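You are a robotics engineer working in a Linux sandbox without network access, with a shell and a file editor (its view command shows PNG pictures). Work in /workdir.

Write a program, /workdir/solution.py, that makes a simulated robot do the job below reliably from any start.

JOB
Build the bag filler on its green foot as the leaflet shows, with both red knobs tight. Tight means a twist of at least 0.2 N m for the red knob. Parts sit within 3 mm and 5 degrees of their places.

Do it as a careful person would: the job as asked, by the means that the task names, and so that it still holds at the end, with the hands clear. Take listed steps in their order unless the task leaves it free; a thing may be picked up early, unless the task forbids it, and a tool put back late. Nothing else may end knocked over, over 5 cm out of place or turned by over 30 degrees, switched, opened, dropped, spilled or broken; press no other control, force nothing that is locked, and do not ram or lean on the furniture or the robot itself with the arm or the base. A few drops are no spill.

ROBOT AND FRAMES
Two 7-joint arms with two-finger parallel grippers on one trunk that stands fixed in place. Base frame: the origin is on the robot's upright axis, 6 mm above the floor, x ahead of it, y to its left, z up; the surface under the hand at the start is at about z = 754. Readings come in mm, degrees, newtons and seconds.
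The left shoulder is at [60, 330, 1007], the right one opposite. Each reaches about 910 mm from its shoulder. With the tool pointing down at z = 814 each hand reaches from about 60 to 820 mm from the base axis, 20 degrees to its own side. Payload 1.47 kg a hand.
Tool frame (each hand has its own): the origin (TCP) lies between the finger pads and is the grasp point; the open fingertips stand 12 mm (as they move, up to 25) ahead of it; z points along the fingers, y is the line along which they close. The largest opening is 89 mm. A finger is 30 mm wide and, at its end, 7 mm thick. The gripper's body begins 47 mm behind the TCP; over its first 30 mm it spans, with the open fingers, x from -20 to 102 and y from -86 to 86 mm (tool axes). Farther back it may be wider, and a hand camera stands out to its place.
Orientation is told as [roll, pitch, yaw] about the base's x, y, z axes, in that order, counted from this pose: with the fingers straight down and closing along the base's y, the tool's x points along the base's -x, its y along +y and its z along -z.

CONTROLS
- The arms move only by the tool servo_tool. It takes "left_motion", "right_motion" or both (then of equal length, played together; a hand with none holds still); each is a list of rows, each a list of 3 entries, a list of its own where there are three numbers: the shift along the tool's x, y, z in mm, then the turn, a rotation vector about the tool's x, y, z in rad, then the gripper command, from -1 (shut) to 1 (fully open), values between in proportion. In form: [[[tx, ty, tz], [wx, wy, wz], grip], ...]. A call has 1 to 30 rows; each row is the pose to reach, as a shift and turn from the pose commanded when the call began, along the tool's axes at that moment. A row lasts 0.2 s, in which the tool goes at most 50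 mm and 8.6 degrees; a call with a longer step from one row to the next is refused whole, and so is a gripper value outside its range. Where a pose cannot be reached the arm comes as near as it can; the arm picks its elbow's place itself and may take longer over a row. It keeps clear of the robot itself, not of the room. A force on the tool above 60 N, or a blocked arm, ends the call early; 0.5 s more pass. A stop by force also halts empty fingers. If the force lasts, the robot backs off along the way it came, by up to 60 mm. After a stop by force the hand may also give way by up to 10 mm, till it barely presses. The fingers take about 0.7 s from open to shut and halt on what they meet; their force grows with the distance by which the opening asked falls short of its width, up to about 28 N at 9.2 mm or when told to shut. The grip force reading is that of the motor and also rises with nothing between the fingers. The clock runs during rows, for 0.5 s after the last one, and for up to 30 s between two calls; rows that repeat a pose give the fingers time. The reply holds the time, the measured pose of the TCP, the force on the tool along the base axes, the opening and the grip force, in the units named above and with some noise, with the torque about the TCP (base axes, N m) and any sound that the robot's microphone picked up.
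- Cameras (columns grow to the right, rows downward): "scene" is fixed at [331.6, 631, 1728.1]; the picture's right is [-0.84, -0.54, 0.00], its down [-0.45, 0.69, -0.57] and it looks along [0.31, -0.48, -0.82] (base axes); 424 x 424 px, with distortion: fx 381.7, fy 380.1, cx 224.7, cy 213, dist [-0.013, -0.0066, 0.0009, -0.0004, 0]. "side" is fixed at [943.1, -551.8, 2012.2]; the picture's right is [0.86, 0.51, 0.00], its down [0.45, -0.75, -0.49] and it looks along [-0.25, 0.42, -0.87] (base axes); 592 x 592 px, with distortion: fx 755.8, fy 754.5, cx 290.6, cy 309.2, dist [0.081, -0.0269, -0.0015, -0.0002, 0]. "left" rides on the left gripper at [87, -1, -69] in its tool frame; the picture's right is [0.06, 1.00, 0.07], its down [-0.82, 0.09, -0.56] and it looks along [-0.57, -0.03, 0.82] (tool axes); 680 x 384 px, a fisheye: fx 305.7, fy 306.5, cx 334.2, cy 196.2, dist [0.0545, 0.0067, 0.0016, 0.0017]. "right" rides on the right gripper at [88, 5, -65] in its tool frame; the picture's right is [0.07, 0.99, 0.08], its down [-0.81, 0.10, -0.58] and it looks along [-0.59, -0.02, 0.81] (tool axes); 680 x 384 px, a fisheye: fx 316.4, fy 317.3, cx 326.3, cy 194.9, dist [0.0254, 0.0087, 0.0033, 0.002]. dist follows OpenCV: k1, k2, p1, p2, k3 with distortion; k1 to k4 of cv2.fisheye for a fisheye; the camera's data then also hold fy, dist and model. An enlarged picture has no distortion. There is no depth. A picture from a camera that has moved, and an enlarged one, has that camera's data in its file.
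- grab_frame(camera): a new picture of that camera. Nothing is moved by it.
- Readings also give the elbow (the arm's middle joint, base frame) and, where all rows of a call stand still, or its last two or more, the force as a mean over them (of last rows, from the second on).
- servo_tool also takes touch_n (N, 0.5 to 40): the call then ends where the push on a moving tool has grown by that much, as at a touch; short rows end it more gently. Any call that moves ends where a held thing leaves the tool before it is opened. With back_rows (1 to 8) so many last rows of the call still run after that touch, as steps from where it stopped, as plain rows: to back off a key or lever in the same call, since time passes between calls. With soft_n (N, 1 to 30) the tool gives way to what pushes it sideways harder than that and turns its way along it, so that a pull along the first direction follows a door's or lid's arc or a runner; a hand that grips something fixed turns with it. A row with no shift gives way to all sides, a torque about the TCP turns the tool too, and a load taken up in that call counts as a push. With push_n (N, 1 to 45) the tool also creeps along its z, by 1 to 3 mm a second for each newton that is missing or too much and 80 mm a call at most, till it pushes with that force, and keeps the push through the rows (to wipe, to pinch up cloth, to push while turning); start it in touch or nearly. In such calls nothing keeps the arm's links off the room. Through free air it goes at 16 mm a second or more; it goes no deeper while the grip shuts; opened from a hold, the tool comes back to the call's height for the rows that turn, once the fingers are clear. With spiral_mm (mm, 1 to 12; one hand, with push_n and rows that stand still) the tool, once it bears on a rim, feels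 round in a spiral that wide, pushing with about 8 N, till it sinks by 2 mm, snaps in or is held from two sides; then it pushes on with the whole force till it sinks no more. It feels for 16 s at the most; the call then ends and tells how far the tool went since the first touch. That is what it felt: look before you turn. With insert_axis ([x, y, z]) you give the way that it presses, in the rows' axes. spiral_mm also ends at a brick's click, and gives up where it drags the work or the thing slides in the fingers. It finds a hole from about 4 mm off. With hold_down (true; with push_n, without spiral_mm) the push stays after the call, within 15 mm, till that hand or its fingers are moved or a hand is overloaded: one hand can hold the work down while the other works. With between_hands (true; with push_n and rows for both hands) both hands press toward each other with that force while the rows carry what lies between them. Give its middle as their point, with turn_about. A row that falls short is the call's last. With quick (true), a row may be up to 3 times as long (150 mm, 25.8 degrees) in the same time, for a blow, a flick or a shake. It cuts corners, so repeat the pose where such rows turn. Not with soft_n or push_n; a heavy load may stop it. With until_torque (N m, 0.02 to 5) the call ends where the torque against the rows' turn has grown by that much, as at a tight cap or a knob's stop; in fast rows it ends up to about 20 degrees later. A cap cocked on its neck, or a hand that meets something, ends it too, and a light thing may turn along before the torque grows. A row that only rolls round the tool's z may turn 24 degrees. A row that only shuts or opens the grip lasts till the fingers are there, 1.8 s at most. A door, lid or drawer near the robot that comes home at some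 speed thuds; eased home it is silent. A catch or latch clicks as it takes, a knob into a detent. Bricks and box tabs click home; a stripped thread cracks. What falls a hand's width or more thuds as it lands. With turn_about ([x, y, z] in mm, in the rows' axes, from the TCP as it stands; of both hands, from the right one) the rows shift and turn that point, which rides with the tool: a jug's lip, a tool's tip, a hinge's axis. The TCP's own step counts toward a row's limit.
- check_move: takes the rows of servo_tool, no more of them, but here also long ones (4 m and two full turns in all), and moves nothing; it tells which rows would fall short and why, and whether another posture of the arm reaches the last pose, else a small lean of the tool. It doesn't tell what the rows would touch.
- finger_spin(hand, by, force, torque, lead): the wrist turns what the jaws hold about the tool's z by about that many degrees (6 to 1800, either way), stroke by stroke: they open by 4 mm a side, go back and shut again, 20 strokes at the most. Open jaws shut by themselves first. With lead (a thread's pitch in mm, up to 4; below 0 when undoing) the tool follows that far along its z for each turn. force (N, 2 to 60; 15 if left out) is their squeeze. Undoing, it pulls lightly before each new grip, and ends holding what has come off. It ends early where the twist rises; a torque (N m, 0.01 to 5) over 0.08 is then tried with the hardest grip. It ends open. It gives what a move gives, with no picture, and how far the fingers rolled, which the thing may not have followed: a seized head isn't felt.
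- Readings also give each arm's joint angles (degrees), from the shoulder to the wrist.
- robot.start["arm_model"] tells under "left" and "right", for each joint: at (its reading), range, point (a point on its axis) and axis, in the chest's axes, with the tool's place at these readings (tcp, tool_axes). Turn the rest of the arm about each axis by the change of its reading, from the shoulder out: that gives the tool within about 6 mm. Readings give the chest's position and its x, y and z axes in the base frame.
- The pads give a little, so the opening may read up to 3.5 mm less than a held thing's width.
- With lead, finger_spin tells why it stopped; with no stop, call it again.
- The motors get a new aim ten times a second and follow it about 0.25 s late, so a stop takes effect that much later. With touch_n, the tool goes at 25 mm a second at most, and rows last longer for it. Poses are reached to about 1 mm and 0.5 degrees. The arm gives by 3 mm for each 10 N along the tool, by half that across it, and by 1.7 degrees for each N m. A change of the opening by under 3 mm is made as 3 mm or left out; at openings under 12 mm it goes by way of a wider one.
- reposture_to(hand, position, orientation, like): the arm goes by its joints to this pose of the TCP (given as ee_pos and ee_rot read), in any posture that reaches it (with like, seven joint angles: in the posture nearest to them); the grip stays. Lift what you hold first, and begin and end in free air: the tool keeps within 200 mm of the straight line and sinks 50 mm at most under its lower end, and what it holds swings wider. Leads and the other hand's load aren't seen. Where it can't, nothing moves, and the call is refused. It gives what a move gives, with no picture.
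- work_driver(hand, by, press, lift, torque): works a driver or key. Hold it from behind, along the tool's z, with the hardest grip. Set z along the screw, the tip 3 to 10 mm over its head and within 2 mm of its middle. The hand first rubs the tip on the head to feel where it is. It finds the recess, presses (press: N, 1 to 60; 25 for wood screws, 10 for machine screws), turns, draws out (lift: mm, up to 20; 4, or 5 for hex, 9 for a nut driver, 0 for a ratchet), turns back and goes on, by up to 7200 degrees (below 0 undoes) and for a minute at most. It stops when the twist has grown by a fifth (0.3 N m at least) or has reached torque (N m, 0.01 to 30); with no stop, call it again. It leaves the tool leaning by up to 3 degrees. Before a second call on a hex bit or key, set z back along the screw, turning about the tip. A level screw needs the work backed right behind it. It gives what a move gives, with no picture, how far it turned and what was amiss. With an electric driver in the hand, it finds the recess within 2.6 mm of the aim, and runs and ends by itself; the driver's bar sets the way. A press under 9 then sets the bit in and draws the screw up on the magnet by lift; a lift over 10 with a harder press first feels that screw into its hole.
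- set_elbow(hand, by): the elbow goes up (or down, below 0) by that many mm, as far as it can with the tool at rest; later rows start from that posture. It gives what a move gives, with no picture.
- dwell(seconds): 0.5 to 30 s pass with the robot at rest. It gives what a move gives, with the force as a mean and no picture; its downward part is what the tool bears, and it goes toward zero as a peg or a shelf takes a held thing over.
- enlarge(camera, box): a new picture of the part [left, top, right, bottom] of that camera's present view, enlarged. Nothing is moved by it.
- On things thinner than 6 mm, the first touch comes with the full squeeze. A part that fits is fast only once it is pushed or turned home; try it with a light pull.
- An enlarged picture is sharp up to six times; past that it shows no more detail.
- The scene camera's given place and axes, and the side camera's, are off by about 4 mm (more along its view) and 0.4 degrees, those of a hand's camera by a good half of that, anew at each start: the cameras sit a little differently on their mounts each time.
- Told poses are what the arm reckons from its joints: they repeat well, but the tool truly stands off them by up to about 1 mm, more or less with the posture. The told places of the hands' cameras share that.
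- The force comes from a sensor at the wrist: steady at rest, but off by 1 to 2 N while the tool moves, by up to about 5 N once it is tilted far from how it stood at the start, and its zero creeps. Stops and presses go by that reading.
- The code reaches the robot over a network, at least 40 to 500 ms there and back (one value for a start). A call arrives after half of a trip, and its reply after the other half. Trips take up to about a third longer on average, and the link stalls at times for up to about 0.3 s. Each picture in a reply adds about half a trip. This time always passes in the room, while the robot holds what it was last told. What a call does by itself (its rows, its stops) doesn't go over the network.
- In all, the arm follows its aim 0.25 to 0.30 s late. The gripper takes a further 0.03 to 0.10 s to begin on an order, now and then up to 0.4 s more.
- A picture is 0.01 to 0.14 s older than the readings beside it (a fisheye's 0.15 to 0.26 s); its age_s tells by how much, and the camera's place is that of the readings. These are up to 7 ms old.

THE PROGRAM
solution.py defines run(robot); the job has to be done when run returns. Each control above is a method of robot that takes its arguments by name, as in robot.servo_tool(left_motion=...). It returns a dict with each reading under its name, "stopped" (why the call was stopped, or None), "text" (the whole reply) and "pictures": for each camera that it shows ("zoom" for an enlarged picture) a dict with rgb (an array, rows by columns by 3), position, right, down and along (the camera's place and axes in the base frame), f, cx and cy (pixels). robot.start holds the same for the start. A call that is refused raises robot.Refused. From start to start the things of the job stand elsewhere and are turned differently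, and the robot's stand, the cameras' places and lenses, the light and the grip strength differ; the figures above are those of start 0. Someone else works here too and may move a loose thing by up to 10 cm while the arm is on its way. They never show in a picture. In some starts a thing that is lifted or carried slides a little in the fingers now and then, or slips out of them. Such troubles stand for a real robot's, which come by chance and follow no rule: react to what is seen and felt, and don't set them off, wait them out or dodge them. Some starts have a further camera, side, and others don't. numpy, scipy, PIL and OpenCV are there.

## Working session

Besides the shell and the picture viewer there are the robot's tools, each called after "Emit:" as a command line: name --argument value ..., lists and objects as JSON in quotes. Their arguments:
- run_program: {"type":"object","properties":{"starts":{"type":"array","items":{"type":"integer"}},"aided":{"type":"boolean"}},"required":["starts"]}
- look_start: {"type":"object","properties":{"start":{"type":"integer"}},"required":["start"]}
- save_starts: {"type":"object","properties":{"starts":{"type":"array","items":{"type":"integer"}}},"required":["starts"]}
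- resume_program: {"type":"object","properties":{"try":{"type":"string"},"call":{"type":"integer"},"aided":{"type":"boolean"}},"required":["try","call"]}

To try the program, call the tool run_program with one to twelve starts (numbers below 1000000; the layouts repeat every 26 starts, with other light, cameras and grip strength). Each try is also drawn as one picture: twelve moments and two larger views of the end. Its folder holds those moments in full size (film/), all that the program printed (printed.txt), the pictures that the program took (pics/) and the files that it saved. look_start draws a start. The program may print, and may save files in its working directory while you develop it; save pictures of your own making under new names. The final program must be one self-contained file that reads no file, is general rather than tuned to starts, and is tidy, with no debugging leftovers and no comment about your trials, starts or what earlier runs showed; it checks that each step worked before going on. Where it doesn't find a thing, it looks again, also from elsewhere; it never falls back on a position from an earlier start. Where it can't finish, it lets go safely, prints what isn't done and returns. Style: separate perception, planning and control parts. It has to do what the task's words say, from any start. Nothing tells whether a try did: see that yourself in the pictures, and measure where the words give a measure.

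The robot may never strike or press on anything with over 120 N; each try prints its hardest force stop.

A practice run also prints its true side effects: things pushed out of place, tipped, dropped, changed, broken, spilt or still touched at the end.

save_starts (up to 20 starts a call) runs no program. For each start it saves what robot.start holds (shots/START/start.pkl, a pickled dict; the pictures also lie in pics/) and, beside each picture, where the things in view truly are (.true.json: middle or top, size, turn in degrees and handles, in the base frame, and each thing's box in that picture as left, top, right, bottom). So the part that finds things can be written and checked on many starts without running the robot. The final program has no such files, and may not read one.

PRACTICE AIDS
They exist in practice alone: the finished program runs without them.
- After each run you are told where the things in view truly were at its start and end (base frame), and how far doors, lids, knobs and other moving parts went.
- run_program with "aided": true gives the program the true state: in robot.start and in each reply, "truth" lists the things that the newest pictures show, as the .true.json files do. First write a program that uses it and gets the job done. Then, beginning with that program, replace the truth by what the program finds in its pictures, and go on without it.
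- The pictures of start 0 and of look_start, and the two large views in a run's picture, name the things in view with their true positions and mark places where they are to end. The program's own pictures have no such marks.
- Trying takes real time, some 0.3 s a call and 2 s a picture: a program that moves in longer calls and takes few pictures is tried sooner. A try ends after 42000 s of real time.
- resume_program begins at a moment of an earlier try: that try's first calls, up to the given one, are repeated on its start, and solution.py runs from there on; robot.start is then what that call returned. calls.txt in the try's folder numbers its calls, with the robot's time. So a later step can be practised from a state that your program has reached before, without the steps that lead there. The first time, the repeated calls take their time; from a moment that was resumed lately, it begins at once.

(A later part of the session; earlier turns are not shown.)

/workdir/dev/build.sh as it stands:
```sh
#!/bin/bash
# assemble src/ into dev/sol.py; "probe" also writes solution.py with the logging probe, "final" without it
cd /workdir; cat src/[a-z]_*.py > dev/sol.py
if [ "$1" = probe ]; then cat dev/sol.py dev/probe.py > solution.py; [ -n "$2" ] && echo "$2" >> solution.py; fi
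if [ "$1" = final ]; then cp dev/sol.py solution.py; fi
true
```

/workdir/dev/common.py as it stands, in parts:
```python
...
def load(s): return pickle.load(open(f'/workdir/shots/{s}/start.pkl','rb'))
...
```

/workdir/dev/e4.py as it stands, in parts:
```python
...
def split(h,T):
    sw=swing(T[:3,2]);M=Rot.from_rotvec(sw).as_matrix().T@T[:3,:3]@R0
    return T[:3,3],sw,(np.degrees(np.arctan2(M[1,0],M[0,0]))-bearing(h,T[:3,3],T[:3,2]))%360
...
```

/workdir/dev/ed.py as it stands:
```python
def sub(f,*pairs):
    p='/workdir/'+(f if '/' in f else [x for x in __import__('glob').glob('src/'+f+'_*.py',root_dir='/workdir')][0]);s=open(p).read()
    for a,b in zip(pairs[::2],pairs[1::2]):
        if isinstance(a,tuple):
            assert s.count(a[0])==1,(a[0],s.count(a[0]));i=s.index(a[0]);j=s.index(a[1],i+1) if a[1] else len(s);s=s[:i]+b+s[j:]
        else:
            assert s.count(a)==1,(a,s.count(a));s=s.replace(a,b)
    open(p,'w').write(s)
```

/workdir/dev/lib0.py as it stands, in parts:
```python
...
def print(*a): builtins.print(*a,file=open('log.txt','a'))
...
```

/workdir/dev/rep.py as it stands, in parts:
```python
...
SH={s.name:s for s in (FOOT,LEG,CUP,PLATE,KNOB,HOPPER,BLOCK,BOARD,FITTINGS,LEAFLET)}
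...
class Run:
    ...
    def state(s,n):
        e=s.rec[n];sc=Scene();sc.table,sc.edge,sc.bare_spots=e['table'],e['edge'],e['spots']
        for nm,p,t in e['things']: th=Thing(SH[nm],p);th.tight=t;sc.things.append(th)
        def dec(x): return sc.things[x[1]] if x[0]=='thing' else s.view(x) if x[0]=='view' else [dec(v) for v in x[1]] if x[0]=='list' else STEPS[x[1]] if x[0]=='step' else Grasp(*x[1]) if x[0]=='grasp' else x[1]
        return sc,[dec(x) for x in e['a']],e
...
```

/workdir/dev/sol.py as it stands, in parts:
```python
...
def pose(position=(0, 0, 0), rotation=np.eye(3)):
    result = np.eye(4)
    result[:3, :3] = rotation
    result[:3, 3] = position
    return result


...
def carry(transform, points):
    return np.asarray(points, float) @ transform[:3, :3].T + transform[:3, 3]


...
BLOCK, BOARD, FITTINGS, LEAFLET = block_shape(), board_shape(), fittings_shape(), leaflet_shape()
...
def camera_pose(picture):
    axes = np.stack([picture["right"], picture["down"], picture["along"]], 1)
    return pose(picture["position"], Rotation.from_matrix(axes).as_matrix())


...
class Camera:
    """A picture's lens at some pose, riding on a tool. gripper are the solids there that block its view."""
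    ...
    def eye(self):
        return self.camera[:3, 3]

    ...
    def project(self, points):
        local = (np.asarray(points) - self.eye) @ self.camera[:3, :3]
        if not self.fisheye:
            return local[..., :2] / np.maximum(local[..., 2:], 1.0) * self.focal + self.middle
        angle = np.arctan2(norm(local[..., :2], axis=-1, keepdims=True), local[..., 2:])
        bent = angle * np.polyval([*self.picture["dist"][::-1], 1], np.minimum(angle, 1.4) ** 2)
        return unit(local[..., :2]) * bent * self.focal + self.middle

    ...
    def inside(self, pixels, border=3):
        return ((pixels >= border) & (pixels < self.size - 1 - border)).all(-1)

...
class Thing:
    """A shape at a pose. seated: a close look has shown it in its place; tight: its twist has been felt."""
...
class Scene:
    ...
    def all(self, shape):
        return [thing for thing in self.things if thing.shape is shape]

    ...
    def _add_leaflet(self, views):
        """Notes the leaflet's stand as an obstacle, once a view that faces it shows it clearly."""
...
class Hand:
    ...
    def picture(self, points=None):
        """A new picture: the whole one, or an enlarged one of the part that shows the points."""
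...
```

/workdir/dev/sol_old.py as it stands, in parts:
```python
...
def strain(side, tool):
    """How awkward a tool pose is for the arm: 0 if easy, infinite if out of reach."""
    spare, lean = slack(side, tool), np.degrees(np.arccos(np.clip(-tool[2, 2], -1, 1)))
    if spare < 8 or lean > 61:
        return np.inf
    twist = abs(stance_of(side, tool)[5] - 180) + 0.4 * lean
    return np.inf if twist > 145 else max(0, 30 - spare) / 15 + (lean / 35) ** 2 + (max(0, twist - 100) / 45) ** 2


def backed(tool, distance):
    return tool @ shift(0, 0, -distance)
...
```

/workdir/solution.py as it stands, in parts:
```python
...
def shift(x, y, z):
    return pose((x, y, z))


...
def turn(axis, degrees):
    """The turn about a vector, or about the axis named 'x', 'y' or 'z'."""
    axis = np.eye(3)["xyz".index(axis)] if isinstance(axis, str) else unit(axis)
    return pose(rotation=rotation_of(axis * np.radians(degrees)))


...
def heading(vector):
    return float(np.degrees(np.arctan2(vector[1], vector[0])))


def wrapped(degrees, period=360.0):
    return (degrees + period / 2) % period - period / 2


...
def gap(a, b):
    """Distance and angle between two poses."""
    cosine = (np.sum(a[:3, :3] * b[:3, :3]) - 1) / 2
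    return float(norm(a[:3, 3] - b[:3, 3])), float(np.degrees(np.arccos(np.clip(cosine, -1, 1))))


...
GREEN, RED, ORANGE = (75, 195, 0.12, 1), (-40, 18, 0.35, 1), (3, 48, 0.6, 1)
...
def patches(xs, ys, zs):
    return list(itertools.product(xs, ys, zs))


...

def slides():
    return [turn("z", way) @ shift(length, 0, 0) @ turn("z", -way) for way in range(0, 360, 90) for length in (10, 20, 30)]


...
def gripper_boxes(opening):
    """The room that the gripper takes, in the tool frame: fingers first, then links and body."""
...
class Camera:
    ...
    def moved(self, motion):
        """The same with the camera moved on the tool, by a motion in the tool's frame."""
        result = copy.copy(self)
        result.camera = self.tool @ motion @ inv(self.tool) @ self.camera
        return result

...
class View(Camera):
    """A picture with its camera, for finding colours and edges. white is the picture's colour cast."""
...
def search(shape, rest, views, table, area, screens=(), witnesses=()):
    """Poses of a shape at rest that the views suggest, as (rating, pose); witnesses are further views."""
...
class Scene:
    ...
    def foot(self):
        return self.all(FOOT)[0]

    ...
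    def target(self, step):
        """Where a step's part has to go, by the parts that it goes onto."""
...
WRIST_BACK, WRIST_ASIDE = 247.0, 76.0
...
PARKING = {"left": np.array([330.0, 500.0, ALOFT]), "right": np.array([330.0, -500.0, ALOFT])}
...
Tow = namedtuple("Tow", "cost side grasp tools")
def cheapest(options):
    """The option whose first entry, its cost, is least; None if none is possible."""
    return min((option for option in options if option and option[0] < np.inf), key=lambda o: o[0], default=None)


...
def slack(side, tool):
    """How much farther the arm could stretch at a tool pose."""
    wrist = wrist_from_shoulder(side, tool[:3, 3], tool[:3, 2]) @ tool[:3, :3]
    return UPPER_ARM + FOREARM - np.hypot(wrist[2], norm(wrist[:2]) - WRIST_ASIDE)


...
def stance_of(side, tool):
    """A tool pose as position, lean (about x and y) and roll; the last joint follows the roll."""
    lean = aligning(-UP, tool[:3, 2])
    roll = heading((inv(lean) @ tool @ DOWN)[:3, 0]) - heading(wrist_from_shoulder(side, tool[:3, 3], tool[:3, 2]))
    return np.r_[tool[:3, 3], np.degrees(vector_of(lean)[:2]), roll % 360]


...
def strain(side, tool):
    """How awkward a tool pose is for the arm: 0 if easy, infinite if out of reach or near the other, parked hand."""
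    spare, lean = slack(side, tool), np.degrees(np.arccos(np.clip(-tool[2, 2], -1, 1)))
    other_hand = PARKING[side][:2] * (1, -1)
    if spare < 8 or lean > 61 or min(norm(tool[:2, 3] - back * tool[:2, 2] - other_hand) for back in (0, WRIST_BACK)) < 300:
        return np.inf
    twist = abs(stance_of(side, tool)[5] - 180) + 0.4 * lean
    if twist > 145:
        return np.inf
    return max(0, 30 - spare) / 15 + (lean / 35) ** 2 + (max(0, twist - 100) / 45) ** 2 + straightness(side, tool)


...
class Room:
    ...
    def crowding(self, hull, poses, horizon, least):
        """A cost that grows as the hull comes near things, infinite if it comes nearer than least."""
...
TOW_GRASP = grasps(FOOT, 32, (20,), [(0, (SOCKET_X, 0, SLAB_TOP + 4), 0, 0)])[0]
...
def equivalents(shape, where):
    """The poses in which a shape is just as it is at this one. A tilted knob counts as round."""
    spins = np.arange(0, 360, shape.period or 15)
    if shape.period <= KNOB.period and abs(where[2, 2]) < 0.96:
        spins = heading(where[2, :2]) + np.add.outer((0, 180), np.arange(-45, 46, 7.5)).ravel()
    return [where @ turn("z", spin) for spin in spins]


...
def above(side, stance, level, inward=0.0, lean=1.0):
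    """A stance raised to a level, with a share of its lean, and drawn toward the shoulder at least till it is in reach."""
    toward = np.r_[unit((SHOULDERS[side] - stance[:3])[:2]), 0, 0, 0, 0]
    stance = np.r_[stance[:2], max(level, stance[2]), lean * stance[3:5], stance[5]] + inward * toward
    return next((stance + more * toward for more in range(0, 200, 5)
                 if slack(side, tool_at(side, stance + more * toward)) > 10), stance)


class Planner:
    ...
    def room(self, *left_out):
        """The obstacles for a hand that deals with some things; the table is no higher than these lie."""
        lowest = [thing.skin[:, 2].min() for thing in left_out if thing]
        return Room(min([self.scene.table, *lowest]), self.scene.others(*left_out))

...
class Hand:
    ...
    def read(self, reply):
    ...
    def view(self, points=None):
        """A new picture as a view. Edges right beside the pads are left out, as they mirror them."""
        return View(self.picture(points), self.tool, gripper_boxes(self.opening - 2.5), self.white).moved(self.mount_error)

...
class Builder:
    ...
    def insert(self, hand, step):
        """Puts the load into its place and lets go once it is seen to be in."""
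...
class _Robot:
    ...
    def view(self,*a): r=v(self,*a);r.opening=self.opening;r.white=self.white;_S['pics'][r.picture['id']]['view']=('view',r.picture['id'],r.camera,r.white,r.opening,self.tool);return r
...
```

Emit:
run_program --starts '[110,150,155,156,157,159]' --aided true

```text
start 110: the program ran to its end; ended at 894 s after 310 calls; force stops 0; side effects: none; picture: runs/026_start110/film.png
truly, at the start (base frame, mm): green filler foot middle [703.0, 232.0, 771.0], turned 6.0 degrees; square leg middle [655.0, 457.0, 830.0], turned 81.0 degrees; square leg middle [648.0, 388.0, 830.0], turned -94.0 degrees; white bag cup middle [798.0, -76.0, 810.0], turned -157.0 degrees; green bridge plate middle [713.0, -28.0, 776.0], turned 105.0 degrees; orange hopper middle [825.0, 25.0, 812.0], turned 136.0 degrees; red knob middle [590.0, 466.0, 783.0], turned 11.0 degrees; red knob middle [589.0, 406.0, 783.0], turned -36.0 degrees; white counting dish middle [602.0, -394.0, 769.0], turned -59.0 degrees; leg block middle [627.0, 425.0, 763.0], turned -96.0 degrees; bag filler leaflet middle [787.0, 661.0, 886.0], turned -79.0 degrees
truly, at the end (base frame, mm): green filler foot middle [631.0, 235.0, 771.0], turned 0.0 degrees; square leg middle [711.0, 235.0, 836.0], turned 89.0 degrees; square leg middle [551.0, 234.0, 836.0], turned -91.0 degrees; white bag cup middle [631.0, 235.0, 814.0], turned -171.0 degrees; green bridge plate middle [631.0, 235.0, 895.0], turned -179.0 degrees; orange hopper middle [631.0, 234.0, 913.0], turned 120.0 degrees; red knob middle [711.0, 235.0, 910.0], turned 93.0 degrees; red knob middle [551.0, 234.0, 910.0], turned 56.0 degrees; white counting dish middle [602.0, -394.0, 769.0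], turned -59.0 degrees; leg block middle [627.0, 425.0, 763.0], turned -96.0 degrees
truly, parts that move: carton flap turns from 0 (shut) to 80 (open) degrees: -0.1 at the start, -0.1 to -0.1 on the way, -0.1 at the end; kitchen scale tare button slides from 0 (shut) to 2 (open) mm: -0 at the start, -0 to -0 on the way, -0 at the end
The bag filler is built and both knobs are tight.

start 150: the program ran to its end; ended at 1140 s after 383 calls; force stops 0; side effects: none; picture: runs/026_start150/film.png
truly, at the start (base frame, mm): green filler foot middle [659.0, 128.0, 780.0], turned -139.0 degrees; square leg middle [595.0, 376.0, 838.0], turned -61.0 degrees; square leg middle [631.0, 315.0, 838.0], turned 121.0 degrees; white bag cup middle [837.0, -147.0, 819.0], turned -10.0 degrees; green bridge plate middle [654.0, -124.0, 785.0], turned -85.0 degrees; orange hopper middle [794.0, -63.0, 821.0], turned -32.0 degrees; red knob middle [562.0, 350.0, 792.0], turned -134.0 degrees; red knob middle [581.0, 307.0, 792.0], turned 149.0 degrees; leg block middle [591.0, 333.0, 772.0], turned -59.0 degrees; bag filler leaflet middle [708.0, 585.0, 894.0], turned -74.0 degrees; hopper board middle [750.0, -111.0, 785.0], turned -89.0 degrees
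truly, at the end (base frame, mm): green filler foot middle [571.0, 74.0, 780.0], turned -147.0 degrees; square leg middle [504.0, 30.0, 844.0], turned -58.0 degrees; square leg middle [637.0, 118.0, 844.0], turned 123.0 degrees; white bag cup middle [571.0, 74.0, 823.0], turned -36.0 degrees; green bridge plate middle [571.0, 73.0, 904.0], turned -147.0 degrees; orange hopper middle [571.0, 72.0, 922.0], turned -17.0 degrees; red knob middle [504.0, 30.0, 919.0], turned -49.0 degrees; red knob middle [637.0, 118.0, 919.0], turned -13.0 degrees; white counting dish middle [633.0, -507.0, 778.0], turned -56.0 degrees; leg block middle [591.0, 333.0, 772.0], turned -59.0 degrees
truly, parts that move: carton flap turns from 0 (shut) to 80 (open) degrees: -0.1 at the start, -0.1 to -0.1 on the way, -0.1 at the end; kitchen scale tare button slides from 0 (shut) to 2 (open) mm: -0 at the start, -0 to -0 on the way, -0 at the end
Trouble: the hopper slipped out of the fingers
The bag filler is built and both knobs are tight.

start 155: the program ran to its end; ended at 1055 s after 408 calls; force stops 0; side effects: none; picture: runs/026_start155/film.png
truly, at the start (base frame, mm): green filler foot middle [686.0, -152.0, 787.0], turned 7.0 degrees; square leg middle [661.0, 53.0, 846.0], turned 95.0 degrees; square leg middle [666.0, -17.0, 846.0], turned -84.0 degrees; white bag cup middle [668.0, -483.0, 826.0], turned 76.0 degrees; green bridge plate middle [597.0, -409.0, 792.0], turned 82.0 degrees; orange hopper middle [727.0, -404.0, 828.0], turned -121.0 degrees; red knob middle [613.0, 29.0, 799.0], turned -126.0 degrees; red knob middle [601.0, -23.0, 799.0], turned -28.0 degrees; hopper board middle [666.0, -427.0, 792.0], turned -116.0 degrees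; leg block middle [638.0, 16.0, 779.0], turned -86.0 degrees
truly, at the end (base frame, mm): green filler foot middle [492.0, -43.0, 787.0], turned -60.0 degrees; square leg middle [532.0, -113.0, 852.0], turned 118.0 degrees; square leg middle [453.0, 26.0, 852.0], turned -62.0 degrees; white bag cup middle [493.0, -43.0, 830.0], turned 165.0 degrees; green bridge plate middle [492.0, -43.0, 911.0], turned 120.0 degrees; orange hopper middle [492.0, -43.0, 929.0], turned -83.0 degrees; red knob middle [532.0, -113.0, 926.0], turned 22.0 degrees; red knob middle [453.0, 26.0, 926.0], turned 55.0 degrees; white counting dish middle [360.0, -744.0, 785.0], turned -72.0 degrees
truly, parts that move: carton flap turns from 0 (shut) to 80 (open) degrees: -0.1 at the start, -0.1 to -0.1 on the way, -0.1 at the end; kitchen scale tare button slides from 0 (shut) to 2 (open) mm: -0 at the start, -0 to -0 on the way, -0 at the end
The bag filler is built and both knobs are tight.

start 156: the program ran to its end; ended at 851 s after 303 calls; force stops 0; side effects: none; picture: runs/026_start156/film.png
truly, at the start (base frame, mm): green filler foot middle [698.0, -2.0, 772.0], turned -138.0 degrees; square leg middle [651.0, 272.0, 830.0], turned 99.0 degrees; square leg middle [662.0, 203.0, 830.0], turned -167.0 degrees; white bag cup middle [709.0, -329.0, 811.0], turned 0.0 degrees; green bridge plate middle [598.0, -274.0, 773.0], turned -35.0 degrees; orange hopper middle [755.0, -200.0, 811.0], turned -99.0 degrees; red knob middle [605.0, 257.0, 784.0], turned -126.0 degrees; red knob middle [603.0, 180.0, 784.0], turned 169.0 degrees; hopper board middle [675.0, -241.0, 777.0], turned -79.0 degrees; leg block middle [632.0, 234.0, 764.0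], turned -81.0 degrees
truly, at the end (base frame, mm): green filler foot middle [548.0, -11.0, 772.0], turned 178.0 degrees; square leg middle [468.0, -8.0, 836.0], turned 87.0 degrees; square leg middle [628.0, -13.0, 836.0], turned 177.0 degrees; white bag cup middle [548.0, -11.0, 815.0], turned 38.0 degrees; green bridge plate middle [549.0, -11.0, 896.0], turned -2.0 degrees; orange hopper middle [549.0, -11.0, 914.0], turned -71.0 degrees; red knob middle [468.0, -8.0, 911.0], turned -47.0 degrees; red knob middle [628.0, -13.0, 911.0], turned 22.0 degrees; white counting dish middle [398.0, -633.0, 770.0], turned -39.0 degrees
truly, parts that move: carton flap turns from 0 (shut) to 80 (open) degrees: -0.1 at the start, -0.1 to -0.1 on the way, -0.1 at the end
The bag filler is built and both knobs are tight.

start 157: the program ran to its end; ended at 926 s after 321 calls; force stops 0; side effects: none; picture: runs/026_start157/film.png
truly, at the start (base frame, mm): green filler foot middle [698.0, 53.0, 784.0], turned -178.0 degrees; square leg middle [649.0, 239.0, 842.0], turned 97.0 degrees; square leg middle [658.0, 169.0, 842.0], turned 101.0 degrees; white bag cup middle [733.0, -330.0, 823.0], turned -114.0 degrees; green bridge plate middle [627.0, -237.0, 788.0], turned -117.0 degrees; orange hopper middle [758.0, -217.0, 825.0], turned 134.0 degrees; red knob middle [594.0, 245.0, 796.0], turned 35.0 degrees; red knob middle [602.0, 153.0, 796.0], turned 92.0 degrees; leg block middle [629.0, 201.0, 775.0], turned -83.0 degrees
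truly, at the end (base frame, mm): green filler foot middle [580.0, 19.0, 784.0], turned -160.0 degrees; square leg middle [505.0, -9.0, 848.0], turned 109.0 degrees; square leg middle [655.0, 45.0, 848.0], turned 108.0 degrees; white bag cup middle [580.0, 19.0, 827.0], turned -66.0 degrees; green bridge plate middle [581.0, 18.0, 907.0], turned -161.0 degrees; orange hopper middle [580.0, 18.0, 926.0], turned 165.0 degrees; red knob middle [505.0, -9.0, 923.0], turned -122.0 degrees; red knob middle [655.0, 45.0, 923.0], turned -125.0 degrees; white counting dish middle [405.0, -514.0, 781.0], turned -107.0 degrees; kitchen scale tare button middle [544.0, -574.0, 784.0], slid to -0.0 (shut 0.0, open 2.0); kitchen scale middle [645.0, -556.0, 774.0], turned -113.0 degrees
truly, parts that move: kitchen scale tare button slides from 0 (shut) to 2 (open) mm: -0 at the start, -0 to -0 on the way, -0 at the end; carton flap turns from 0 (shut) to 80 (open) degrees: -0.1 at the start, -0.1 to -0.1 on the way, -0.1 at the end
Trouble: the foot did not slide freely
The bag filler is built and both knobs are tight.

start 159: the program ran to its end; ended at 1041 s after 371 calls; force stops 0; side effects: none; picture: runs/026_start159/film.png
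truly, at the start (base frame, mm): green filler foot middle [698.0, -44.0, 769.0], turned 124.0 degrees; square leg middle [617.0, 237.0, 827.0], turned 117.0 degrees; square leg middle [645.0, 173.0, 827.0], turned -68.0 degrees; white bag cup middle [750.0, -352.0, 808.0], turned -158.0 degrees; green bridge plate middle [670.0, -287.0, 773.0], turned 76.0 degrees; orange hopper middle [774.0, -258.0, 810.0], turned -5.0 degrees; red knob middle [586.0, 212.0, 781.0], turned 118.0 degrees; red knob middle [588.0, 160.0, 781.0], turned -178.0 degrees; leg block middle [608.0, 195.0, 760.0], turned -66.0 degrees; hopper board middle [725.0, -301.0, 773.0], turned -96.0 degrees
truly, at the end (base frame, mm): green filler foot middle [541.0, -2.0, 769.0], turned 168.0 degrees; square leg middle [462.0, 14.0, 833.0], turned 77.0 degrees; square leg middle [618.0, -19.0, 833.0], turned -102.0 degrees; white bag cup middle [540.0, -3.0, 812.0], turned -93.0 degrees; green bridge plate middle [540.0, -3.0, 892.0], turned 168.0 degrees; orange hopper middle [540.0, -2.0, 911.0], turned 98.0 degrees; red knob middle [463.0, 14.0, 908.0], turned -122.0 degrees; red knob middle [618.0, -19.0, 908.0], turned -120.0 degrees; amber tab packet middle [521.0, 706.0, 760.0], turned 104.0 degrees
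truly, parts that move: carton flap turns from 0 (shut) to 80 (open) degrees: -0.1 at the start, -0.1 to -0.1 on the way, -0.1 at the end; kitchen scale tare button slides from 0 (shut) to 2 (open) mm: -0 at the start, -0 to -0 on the way, -0 at the end
Trouble: the cup has moved
Trouble: the hopper slipped out of the fingers
The bag filler is built and both knobs are tight.
```

```bash
cd /workdir/dev && python3 - <<'E'
import json,glob,collections
c=collections.Counter()
for g in glob.glob('/workdir/shots/*/pics/*.true.json'):
    d=json.load(open(g))
    for t in (d if isinstance(d,list) else d.get('things',d)):
        if any(k in t['name'] for k in('foot','leg','cup','plate','hopper','knob','leaf')): c[t['name'],tuple(t['size'])]+=1
import pickle
for f in glob.glob('/workdir/runs/02*/rec.pkl'):
    for m in list(pickle.load(open(f,'rb'))[1].values())[:8]:
        for t in m['truth']: c[t['name'],tuple(t['size'])]+=1
print(sorted(c.items()))
E
cat > l4.py <<'E'
from rep import *
import json
seen=set();ims=[];lab=[]
for d in sorted(glob.glob('/workdir/runs/0[12]*/rec.pkl'))[::-1]:
    s=int(d.split('start')[1].split('/')[0])
    if s in seen: continue
    try:
        R=Run(d.split('/')[-2]);sc,a,e=R.state(0);views=a[0];things=[Thing(SH[n],p) for n,p,_ in e['after']]
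    except Exception: continue
    sc.table=things[0].pose[2,3];sc.things=things;sc._add_leaflet(views)
    if not sc.all(LEAFLET): continue
    seen.add(s);W=sc.all(LEAFLET)[0].pose
    ys,xs=np.meshgrid(np.arange(-361,59,1.9),np.arange(-210,65,1.9));P=carry(W,np.stack([xs,ys,0*xs],-1));best=(-1,None)
    cams=list(views)
    for f in glob.glob(R.d+'/pics/000_*.png'):
        m=json.load(open(f[:-4]+'.json'));m['rgb']=cv2.imread(f)[:,:,::-1].copy();cams.append(Camera(m,camera_pose(m),np.eye(4),[]))
    out=np.zeros((*xs.shape,3),np.uint8);q=np.zeros(xs.shape)
    for v in cams:
        if carry(inv(W),v.eye)[2]<0: continue
        px=v.project(P).astype(np.float32);g0,g1=np.gradient(px,axis=(0,1));res=np.minimum(norm(g0,axis=-1),norm(g1,axis=-1))*v.inside(px)
        im=cv2.remap(v.picture['rgb'],px,None,cv2.INTER_LINEAR);m=res>q;out[m]=im[m];q=np.maximum(q,res)
    out=np.clip(out*(200/np.percentile(out,80)),0,255).astype(np.uint8);cv2.putText(out,str(s),(175,140),0,.5,(0,0,255));ims.append(out)
while len(ims)%8: ims.append(ims[0]*0)
cv2.imwrite('z.jpg',np.vstack([np.hstack(ims[i:i+8]) for i in range(0,len(ims),8)])[:,:,::-1]);print(len(seen),len({s%26 for s in seen}))
E
python3 l4.py
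```

```text
[(('bag filler leaflet', (420.0, 193.0, 265.0)), 32), (('green bridge plate', (190.0, 52.0, 10.0)), 352), (('green filler foot', (210.0, 110.0, 37.0)), 352), (('hopper board', (200.0, 200.0, 46.0)), 302), (('leg block', (130.0, 100.0, 20.0)), 338), (('orange hopper', (90.0, 90.0, 97.0)), 352), (('red knob', (31.0, 30.0, 21.0)), 704), (('square leg', (18.0, 18.0, 142.0)), 704), (('white bag cup', (52.0, 52.0, 99.0)), 352)]
39 26
```

View /workdir/dev/z.jpg

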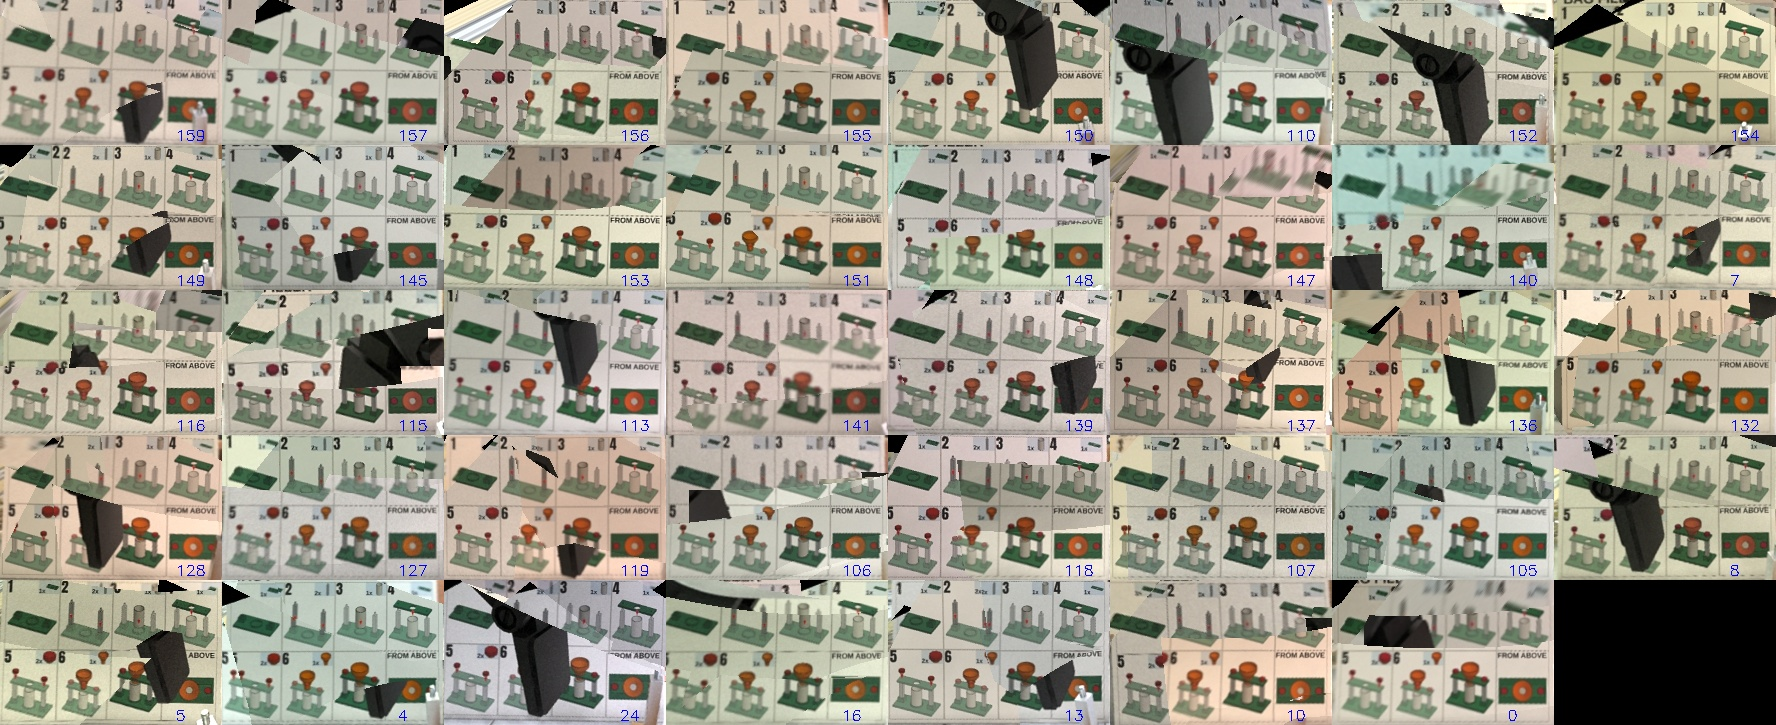

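```bash
cd /workdir && dev/lg 026_start159 | grep -E "TROUBLE|cup@" | head -5 | cut -c1-140; n=$(grep -E "TROUBLE.*slide freely" runs/026_start157/log.txt | head -1| sed 's/.*s #\([0-9]*\).*/\1/'); V=1 W=230 dev/lg 026_start157 $((n-4)) $((n)) | head -6; grep -h "twist " runs/026*/log.txt | grep -v '>' | awk '{printf "%s ",$NF}'; echo; dev/build.sh final; python3 - <<'E'
import ast,re,collections
s=open('solution.py').read();t=ast.parse(s)
names=collections.Counter(re.findall(r'[A-Za-z_]\w*',s))
defs=[n.name for n in ast.walk(t) if isinstance(n,(ast.FunctionDef,ast.ClassDef))]+[x.id for n in ast.walk(t) if isinstance(n,ast.Assign) for tt in n.targets for x in ast.walk(tt) if isinstance(x,ast.Name)]+[x.attr for n in ast.walk(t) if isinstance(n,ast.Assign) for tt in n.targets for x in ast.walk(tt) if isinstance(x,ast.Attribute)]
print('unused',[d for d in set(defs) if names[d]<2])
L=s.split('\n');print(len(L),[(i+1,len(l)) for i,l in enumerate(L) if len(l)>120])
print([l.strip() for l in L if re.search(r'\b(open\(|pickle|truth|trial|debug)',l)])
E
awk 'length>120' solution.py
```

```text
 cup@[749.9 -353.9 807.8] tilt 1.0 err [-0.1 -1.9 -0.2] (0) 
260s #111 =refit[25] pic36 0.9 0s cup@[749.1 -352. 807.3] tilt 0.4 err [-0.9 0. -0.7] (0) moved 2.1 0.6
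260s #111 =pin_down[24] pic36 1.0 0s cup@[749.1 -352. 807.3] tilt 0.4 err [-0.9 0. -0.7] (0) moved 2.1 0.6
267s #114 TROUBLE the cup has moved
 cup@[776.4 -339.1 806.6] tilt 0.7 err [0.4 -2.1 -1.4] (0) 
96s #37 . l 2 {touch_n: 5} [617.7 50.1 806.1] [-0.2 -0.2 91.8] F [-0.3 -0.1 0.0] [0.0 -0.05 0.0] w 51.5 J [7. 53. -65.] 
97s #38 . l 2 [618.1 50.1 806.3] [-0.3 -0.2 91.9] F [0.5 -0.1 -0.1] [-0.1 -0.16 0.12] w 31.9 J [7. 53. -65.] 
104s #39 . l 30 {touch_n: 25} [506.4 -16.6 806.8] [-0.3 -0.1 111.4] F [-6.8 0.6 2.0] [0.17 -0.2 0.04] w 31.9 J [7. 46. -35.] stopped in row 30 (left hand): the force on the tool changed by as much as was asked; the commanded pose 
106s #40 . l 2 [506.4 -16.7 806.8] [-0.3 0.0 111.4] F [-0.4 -0.1 0.0] [0.01 -0.06 0.01] w 52.1 J [7. 46. -35.] 
108s #41 . l 5 [510.6 -15.9 850.9] [0.3 0.0 111.4] F [-0.5 -0.1 0.0] [0.01 -0.08 0.0] w 52.1 J [6. 52. -35.] 
108s #41 TROUBLE the foot did not slide freely
5} 0.36 5} 0.39 5} 0.35 5} 0.40 5} 0.35 5} 0.34 5} 0.34 5} 0.34 5} 0.35 5} 0.38 5} 0.34 5} 0.38 
unused ['run']
2090 [(269, 123), (358, 126), (970, 122), (1007, 122), (1181, 124), (1265, 121), (1314, 123), (1334, 121), (1399, 123), (1447, 121), (1471, 126), (1549, 123), (1663, 123), (1757, 126), (1920, 127)]
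[]
    return [turn("z", way) @ shift(length, 0, 0) @ turn("z", -way) for way in range(0, 360, 90) for length in (10, 20, 30)]
    return Shape("leaflet", [Box((-237, -361, -60), (65, 59, 0))], edges, GREEN, patches((-17, 17), (-38, -25, 25, 38), (0,)),
            motion, common = adjust([(FOOT, where)], views, where, (4, 4, 1, 0.01, 0.01, 4), spread, screens, (0.15, 0.2))
        self.foot.pose = pose(self.foot.pose[:3, 3]) @ turn("z", yaw + wrapped(heading(self.foot.pose[:3, 0]) - yaw, 180))
    if spare < 8 or lean > 61 or min(norm(tool[:2, 3] - back * tool[:2, 2] - other_hand) for back in (0, WRIST_BACK)) < 300:
                + [(90, (x, 0, z), 0, 4 + x / 2 + abs(z - 64) / 15) for z in (18, 40, 64, 88, 110) for x in (-6.5, -1)]),
    """A stance raised to a level, with a share of its lean, and drawn toward the shoulder at least till it is in reach."""
        return 1.5 * sum(distance < 25 and angle < 25 for distance, angle in (gap(tool, other) for other in self.failed))
        picks = sorted((Transfer(grasp.cost + pick[0], side, grasp, pick[1], None) for side, grasp, pick in picks if pick),
            options.append((0.3 * slant + room.crowding(hull, poses, 8, -np.inf) + (slack(hand.side, end) < 5) * 9, end))
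            ways.append([start, first, above(side, first, level, inward, lean), above(side, last, level, 0, lean), last, end])
                    best = cheapest([best, Tow(cost + 3 * room.crowding(hull, tools[::2], 25, 6), side, TOW_GRASP, tools)])
        return View(self.picture(points), self.tool, gripper_boxes(self.opening - 2.5), self.white).moved(self.mount_error)
                points = patches((area[0] - 40, area[2] + 40), (area[1] - 40, area[3] + 40), self.scene.table + np.r_[0, 120])
                    part.pose = min(equivalents(part.shape, self.scene.target(step)), key=lambda same: gap(same, part.pose)[1])
```

```bash
cd /workdir && python3 - <<'E'
import sys;sys.path.insert(0,'dev')
from ed import sub
sub('b','''def slides():
    return [turn("z", way) @ shift(length, 0, 0) @ turn("z", -way) for way in range(0, 360, 90) for length in (10, 20, 30)]''','''def slides():
    return [turn("z", way) @ shift(length, 0, 0) @ turn("z", -way)
            for way in range(0, 360, 90) for length in (10, 20, 30)]''',
'''edges, GREEN, patches((-17, 17), (-38, -25, 25, 38), (0,)),
                 rests=[(62, 59)])''','''edges, GREEN,
                 patches((-17, 17), (-38, -25, 25, 38), (0,)), rests=[(62, 59)])''')
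sub('d','''(4, 4, 1, 0.01, 0.01, 4), spread, screens, (0.15, 0.2))''','''(4, 4, 1, 0.01, 0.01, 4), spread,
                                    screens, (0.15, 0.2))''',
'''        self.foot.pose = pose(self.foot.pose[:3, 3]) @ turn("z", yaw + wrapped(heading(self.foot.pose[:3, 0]) - yaw, 180))
''','''        yaw += wrapped(heading(self.foot.pose[:3, 0]) - yaw, 180)
        self.foot.pose = pose(self.foot.pose[:3, 3]) @ turn("z", yaw)
''')
sub('e',('    other_hand = PARKING','    return max(0, 30 - spare)'),'''    if spare < 8 or lean > 61:
        return np.inf
    twist = abs(stance_of(side, tool)[5] - 180) + 0.4 * lean
    from_other = tool[:2, 3] - PARKING[side][:2] * (1, -1)
    if twist > 145 or min(norm(from_other), norm(from_other - WRIST_BACK * tool[:2, 2])) < 300:
        return np.inf
''','''4 + x / 2 + abs(z - 64) / 15) for z''','''4 + x / 2 + abs(z - 64) / 15)
                   for z''',
'''"""A stance raised to a level, with a share of its lean, and drawn toward the shoulder at least till it is in reach."""''','''"""A stance raised to a level with a share of its lean, and drawn in at least till it is in reach."""''',
'''        return 1.5 * sum(distance < 25 and angle < 25 for distance, angle in (gap(tool, other) for other in self.failed))''','''        return 1.5 * sum(max(gap(tool, other)) < 25 for other in self.failed)''',
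'''pick[1], None) for side, grasp, pick in picks if pick),
                       key=lambda pick: pick.cost)''','''pick[1], None)
                        for side, grasp, pick in picks if pick), key=lambda pick: pick.cost)''',
'''            options.append((0.3 * slant + room.crowding(hull, poses, 8, -np.inf) + (slack(hand.side, end) < 5) * 9, end))
''','''            cost = 0.3 * slant + room.crowding(hull, poses, 8, -np.inf) + 9 * (slack(hand.side, end) < 5)
            options.append((cost, end))
''','''            ways.append([start, first, above(side, first, level, inward, lean), above(side, last, level, 0, lean), last, end])
''','''            tops = above(side, first, level, inward, lean), above(side, last, level, 0, lean)
            ways.append([start, first, *tops, last, end])
''','''                    best = cheapest([best, Tow(cost + 3 * room.crowding(hull, tools[::2], 25, 6), side, TOW_GRASP, tools)])
''','''                    cost += 3 * room.crowding(hull, tools[::2], 25, 6)
                    best = cheapest([best, Tow(cost, side, TOW_GRASP, tools)])
''')
sub('f','''        return View(self.picture(points), self.tool, gripper_boxes(self.opening - 2.5), self.white).moved(self.mount_error)
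''','''        view = View(self.picture(points), self.tool, gripper_boxes(self.opening - 2.5), self.white)
        return view.moved(self.mount_error)
''','''                points = patches((area[0] - 40, area[2] + 40), (area[1] - 40, area[3] + 40), self.scene.table + np.r_[0, 120])
''','''                heights = self.scene.table, self.scene.table + 120
                points = patches((area[0] - 40, area[2] + 40), (area[1] - 40, area[3] + 40), heights)
''','''                    part.pose = min(equivalents(part.shape, self.scene.target(step)), key=lambda same: gap(same, part.pose)[1])
''','''                    places = equivalents(part.shape, self.scene.target(step))
                    part.pose = min(places, key=lambda place: gap(place, part.pose)[1])
''')
E
dev/build.sh final; awk 'length>120' solution.py; cd dev; python3 t3.py | head -3; tail -8 ../solution.py
```

```text
0: tow r190/2 foot [543.  -0.] -1 | leg l 0 c0 | leg l 0 c0 | cup r 0 c0 | plate r 0 c6 | knob l 0 c3 | knob l 0 c3 | hopper r 0 c0 2s
1: tow l160/2 foot [561.  -2.] 22 | leg l 0 c0 | leg l 0 c0 | cup r 0 c0 | plate r 0 c2 | knob l 0 c3 | knob l 0 c3 | hopper r 0 c0 2s
2: tow l185/2 foot [468. -95.] -8 | leg l 0 c0 | leg l 0 c0 | cup r 0 c0 | plate r 0 c6 | knob r 0 c3 | knob l 0 c3 | hopper r 0 c0 2s
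                print(f"Trouble in clearing the hands: {trouble}")


def run(robot):
    builder = Builder(robot)
    undone = builder.build()
    builder.stand_clear()
    print("Not done: " + ", ".join(undone) if undone else "The bag filler is built and both knobs are tight.")Traceback (most recent call last):
  File "/workdir/dev/t3.py", line 30, in <module>
    for o in Pool(2).imap(job,range(26)): print(o,flush=True)
                                          ~~~~~^^^^^^^^^^^^^^
BrokenPipeError: [Errno 32] Broken pipe
Exception ignored on flushing sys.stdout:
BrokenPipeError: [Errno 32] Broken pipe
```

Emit:
run_program --starts '[5201,5202,5203,5204,5205,5206]'

```text
start 5201: the program ran to its end; ended at 1153 s after 449 calls; force stops 0; side effects: none; picture: runs/027_start5201/film.png
truly, at the start (base frame, mm): green filler foot middle [698.0, 53.0, 784.0], turned -178.0 degrees; square leg middle [649.0, 239.0, 842.0], turned 97.0 degrees; square leg middle [658.0, 169.0, 842.0], turned 101.0 degrees; white bag cup middle [733.0, -330.0, 823.0], turned -114.0 degrees; green bridge plate middle [627.0, -237.0, 788.0], turned -117.0 degrees; orange hopper middle [758.0, -217.0, 825.0], turned 134.0 degrees; red knob middle [594.0, 245.0, 796.0], turned 35.0 degrees; red knob middle [602.0, 153.0, 796.0], turned 92.0 degrees; leg block middle [629.0, 201.0, 775.0], turned -83.0 degrees
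truly, at the end (base frame, mm): green filler foot middle [564.0, 3.0, 784.0], turned -157.0 degrees; square leg middle [491.0, -28.0, 848.0], turned 21.0 degrees; square leg middle [638.0, 33.0, 848.0], turned 112.0 degrees; white bag cup middle [564.0, 2.0, 827.0], turned -46.0 degrees; green bridge plate middle [565.0, 2.0, 907.0], turned -157.0 degrees; orange hopper middle [565.0, 2.0, 926.0], turned 164.0 degrees; red knob middle [491.0, -28.0, 923.0], turned 166.0 degrees; red knob middle [638.0, 33.0, 923.0], turned -159.0 degrees; white counting dish middle [405.0, -514.0, 781.0], turned -107.0 degrees; kitchen scale tare button middle [544.0, -574.0, 784.0], slid to -0.0 (shut 0.0, open 2.0); kitchen scale middle [645.0, -556.0, 774.0], turned -113.0 degrees
truly, parts that move: kitchen scale tare button slides from 0 (shut) to 2 (open) mm: -0 at the start, -0 to -0 on the way, -0 at the end; carton flap turns from 0 (shut) to 80 (open) degrees: -0.1 at the start, -0.1 to -0.1 on the way, -0.1 at the end
Trouble: the plate slipped out of the fingers
Trouble: the plate slipped out of the fingers
The bag filler is built and both knobs are tight.

start 5202: the program ran to its end; ended at 944 s after 343 calls; force stops 0; side effects: none; picture: runs/027_start5202/film.png
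truly, at the start (base frame, mm): green filler foot middle [638.0, -124.0, 777.0], turned -30.0 degrees; square leg middle [642.0, 77.0, 835.0], turned 149.0 degrees; square leg middle [609.0, 16.0, 835.0], turned 61.0 degrees; white bag cup middle [566.0, -458.0, 816.0], turned 107.0 degrees; green bridge plate middle [497.0, -357.0, 781.0], turned 80.0 degrees; orange hopper middle [619.0, -354.0, 818.0], turned 159.0 degrees; red knob middle [576.0, 84.0, 789.0], turned -154.0 degrees; red knob middle [562.0, 25.0, 789.0], turned -71.0 degrees; leg block middle [603.0, 59.0, 768.0], turned -119.0 degrees; hopper board middle [563.0, -389.0, 781.0], turned -105.0 degrees; bag filler leaflet middle [834.0, 261.0, 891.0], turned -100.0 degrees
truly, at the end (base frame, mm): green filler foot middle [477.0, -77.0, 777.0], turned -19.0 degrees; square leg middle [401.0, -51.0, 841.0], turned 160.0 degrees; square leg middle [553.0, -104.0, 841.0], turned 69.0 degrees; white bag cup middle [477.0, -77.0, 820.0], turned 147.0 degrees; green bridge plate middle [477.0, -77.0, 900.0], turned 161.0 degrees; orange hopper middle [477.0, -77.0, 919.0], turned -161.0 degrees; red knob middle [401.0, -51.0, 916.0], turned 93.0 degrees; red knob middle [553.0, -104.0, 916.0], turned 21.0 degrees; white counting dish middle [282.0, -653.0, 774.0], turned -93.0 degrees; hopper board middle [563.0, -389.0, 781.0], turned -105.0 degrees; kitchen scale tare button middle [372.0, -792.0, 778.0], slid to -0.0 (shut 0.0, open 2.0)
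truly, parts that move: carton flap turns from 0 (shut) to 80 (open) degrees: -0.1 at the start, -0.1 to -0.1 on the way, -0.1 at the end; kitchen scale tare button slides from 0 (shut) to 2 (open) mm: -0 at the start, -0 to -0 on the way, -0 at the end
Trouble: the foot has moved
The bag filler is built and both knobs are tight.

start 5203: the program ran to its end; ended at 1150 s after 442 calls; force stops 0; side effects: none; picture: runs/027_start5203/film.png
truly, at the start (base frame, mm): green filler foot middle [698.0, -44.0, 769.0], turned 124.0 degrees; square leg middle [617.0, 237.0, 827.0], turned 117.0 degrees; square leg middle [645.0, 173.0, 827.0], turned -68.0 degrees; white bag cup middle [750.0, -352.0, 808.0], turned -158.0 degrees; green bridge plate middle [670.0, -287.0, 773.0], turned 76.0 degrees; orange hopper middle [774.0, -258.0, 810.0], turned -6.0 degrees; red knob middle [586.0, 212.0, 781.0], turned 118.0 degrees; red knob middle [588.0, 160.0, 781.0], turned -178.0 degrees; leg block middle [608.0, 195.0, 760.0], turned -66.0 degrees
truly, at the end (base frame, mm): green filler foot middle [545.0, 7.0, 769.0], turned 168.0 degrees; square leg middle [467.0, 23.0, 833.0], turned 76.0 degrees; square leg middle [624.0, -10.0, 833.0], turned -103.0 degrees; white bag cup middle [546.0, 7.0, 812.0], turned 175.0 degrees; green bridge plate middle [546.0, 6.0, 892.0], turned -11.0 degrees; orange hopper middle [546.0, 6.0, 911.0], turned -73.0 degrees; red knob middle [467.0, 23.0, 908.0], turned -86.0 degrees; red knob middle [624.0, -10.0, 908.0], turned -122.0 degrees; amber tab packet middle [521.0, 706.0, 760.0], turned 104.0 degrees; clear tab packet middle [552.0, 735.0, 783.0], turned -85.0 degrees
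truly, parts that move: carton flap turns from 0 (shut) to 80 (open) degrees: -0.1 at the start, -0.1 to -0.1 on the way, -0.1 at the end; kitchen scale tare button slides from 0 (shut) to 2 (open) mm: -0 at the start, -0 to -0 on the way, -0 at the end
Trouble: the hopper slipped out of the fingers
Trouble: the hopper slipped out of the fingers
Trouble: there is no place to lay the hopper down
Trouble: the hopper slipped out of the fingers
Trouble: the hopper slipped out of the fingers
The bag filler is built and both knobs are tight.

start 5204: the program ran to its end; ended at 964 s after 347 calls; force stops 0; side effects: none; picture: runs/027_start5204/film.png
truly, at the start (base frame, mm): green filler foot middle [713.0, 45.0, 779.0], turned -66.0 degrees; square leg middle [597.0, 252.0, 837.0], turned -67.0 degrees; square leg middle [620.0, 185.0, 837.0], turned 110.0 degrees; white bag cup middle [828.0, -273.0, 818.0], turned -27.0 degrees; green bridge plate middle [662.0, -305.0, 783.0], turned -68.0 degrees; orange hopper middle [750.0, -191.0, 820.0], turned -147.0 degrees; red knob middle [562.0, 220.0, 791.0], turned -56.0 degrees; red knob middle [580.0, 176.0, 791.0], turned -51.0 degrees; leg block middle [585.0, 210.0, 770.0], turned -70.0 degrees; bag filler leaflet middle [722.0, 482.0, 893.0], turned -78.0 degrees
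truly, at the end (base frame, mm): green filler foot middle [574.0, -7.0, 779.0], turned 30.0 degrees; square leg middle [504.0, -46.0, 843.0], turned -62.0 degrees; square leg middle [643.0, 33.0, 843.0], turned 118.0 degrees; white bag cup middle [574.0, -6.0, 822.0], turned 16.0 degrees; green bridge plate middle [573.0, -8.0, 902.0], turned 30.0 degrees; orange hopper middle [573.0, -7.0, 921.0], turned -120.0 degrees; red knob middle [504.0, -46.0, 918.0], turned 55.0 degrees; red knob middle [643.0, 33.0, 918.0], turned -16.0 degrees; white counting dish middle [555.0, -626.0, 776.0], turned -66.0 degrees; amber tab packet middle [483.0, 750.0, 770.0], turned 104.0 degrees; clear tab packet middle [514.0, 778.0, 793.0], turned -85.0 degrees
truly, parts that move: carton flap turns from 0 (shut) to 80 (open) degrees: -0.1 at the start, -0.1 to -0.1 on the way, -0.1 at the end; kitchen scale tare button slides from 0 (shut) to 2 (open) mm: -0 at the start, -0 to -0 on the way, -0 at the end
Trouble: the foot is not where it was seen
The bag filler is built and both knobs are tight.

start 5205: the program ran to its end; ended at 872 s after 300 calls; force stops 0; side effects: none; picture: runs/027_start5205/film.png
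truly, at the start (base frame, mm): green filler foot middle [558.0, -157.0, 769.0], turned -6.0 degrees; square leg middle [534.0, 97.0, 827.0], turned -57.0 degrees; square leg middle [568.0, 35.0, 827.0], turned -57.0 degrees; white bag cup middle [669.0, -434.0, 808.0], turned 2.0 degrees; green bridge plate middle [549.0, -365.0, 771.0], turned 150.0 degrees; orange hopper middle [651.0, -314.0, 810.0], turned 75.0 degrees; red knob middle [486.0, 59.0, 781.0], turned -85.0 degrees; red knob middle [530.0, -11.0, 781.0], turned 27.0 degrees; hopper board middle [613.0, -368.0, 773.0], turned -82.0 degrees; leg block middle [530.0, 54.0, 760.0], turned -61.0 degrees
truly, at the end (base frame, mm): green filler foot middle [434.0, -120.0, 769.0], turned -16.0 degrees; square leg middle [511.0, -142.0, 833.0], turned -107.0 degrees; square leg middle [357.0, -99.0, 833.0], turned -107.0 degrees; white bag cup middle [434.0, -120.0, 812.0], turned 46.0 degrees; green bridge plate middle [434.0, -121.0, 892.0], turned 164.0 degrees; orange hopper middle [433.0, -121.0, 911.0], turned 98.0 degrees; red knob middle [357.0, -99.0, 908.0], turned 29.0 degrees; red knob middle [510.0, -142.0, 908.0], turned -157.0 degrees; white counting dish middle [338.0, -706.0, 766.0], turned -149.0 degrees; amber tab packet middle [533.0, 610.0, 760.0], turned 117.0 degrees; kitchen scale tare button middle [515.0, -669.0, 770.0], slid to -0.0 (shut 0.0, open 2.0); clear tab packet middle [557.0, 645.0, 783.0], turned -72.0 degrees; clear five-packet tub middle [580.0, 634.0, 765.0], turned -63.0 degrees; clear tab packet middle [582.0, 635.0, 760.0], turned -63.0 degrees
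truly, parts that move: carton flap turns from 0 (shut) to 80 (open) degrees: -0.1 at the start, -0.1 to -0.1 on the way, -0.1 at the end; kitchen scale tare button slides from 0 (shut) to 2 (open) mm: -0 at the start, -0 to -0 on the way, -0 at the end
The bag filler is built and both knobs are tight.

start 5206: the program ran to its end; ended at 1342 s after 559 calls; force stops 0; side effects: none; picture: runs/027_start5206/film.png
truly, at the start (base frame, mm): green filler foot middle [703.0, 231.0, 771.0], turned 6.0 degrees; square leg middle [655.0, 457.0, 830.0], turned 81.0 degrees; square leg middle [648.0, 387.0, 830.0], turned -94.0 degrees; white bag cup middle [798.0, -77.0, 810.0], turned -157.0 degrees; green bridge plate middle [713.0, -28.0, 776.0], turned 105.0 degrees; orange hopper middle [825.0, 25.0, 812.0], turned 136.0 degrees; red knob middle [590.0, 466.0, 783.0], turned 11.0 degrees; red knob middle [589.0, 405.0, 783.0], turned -36.0 degrees; white counting dish middle [602.0, -395.0, 769.0], turned -59.0 degrees
truly, at the end (base frame, mm): green filler foot middle [635.0, 227.0, 771.0], turned 7.0 degrees; square leg middle [555.0, 218.0, 836.0], turned 95.0 degrees; square leg middle [714.0, 237.0, 836.0], turned -84.0 degrees; white bag cup middle [635.0, 227.0, 814.0], turned 180.0 degrees; green bridge plate middle [635.0, 227.0, 895.0], turned 7.0 degrees; orange hopper middle [634.0, 227.0, 913.0], turned 16.0 degrees; red knob middle [714.0, 237.0, 910.0], turned 91.0 degrees; red knob middle [555.0, 218.0, 910.0], turned 56.0 degrees; white counting dish middle [602.0, -395.0, 769.0], turned -59.0 degrees; leg block middle [626.0, 425.0, 763.0], turned -96.0 degrees
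truly, parts that move: carton flap turns from 0 (shut) to 80 (open) degrees: -0.1 at the start, -0.1 to -0.1 on the way, -0.1 at the end; kitchen scale tare button slides from 0 (shut) to 2 (open) mm: -0 at the start, -0 to -0 on the way, -0 at the end; right goods cupboard door turns from 0 (shut) to 100 (open) degrees: 0 at the start, 0 to 0 on the way, 0 at the end
Trouble: the foot did not slide freely
Trouble: the second leg does not go in
Trouble: the hopper slipped out of the fingers
The bag filler is built and both knobs are tight.
```

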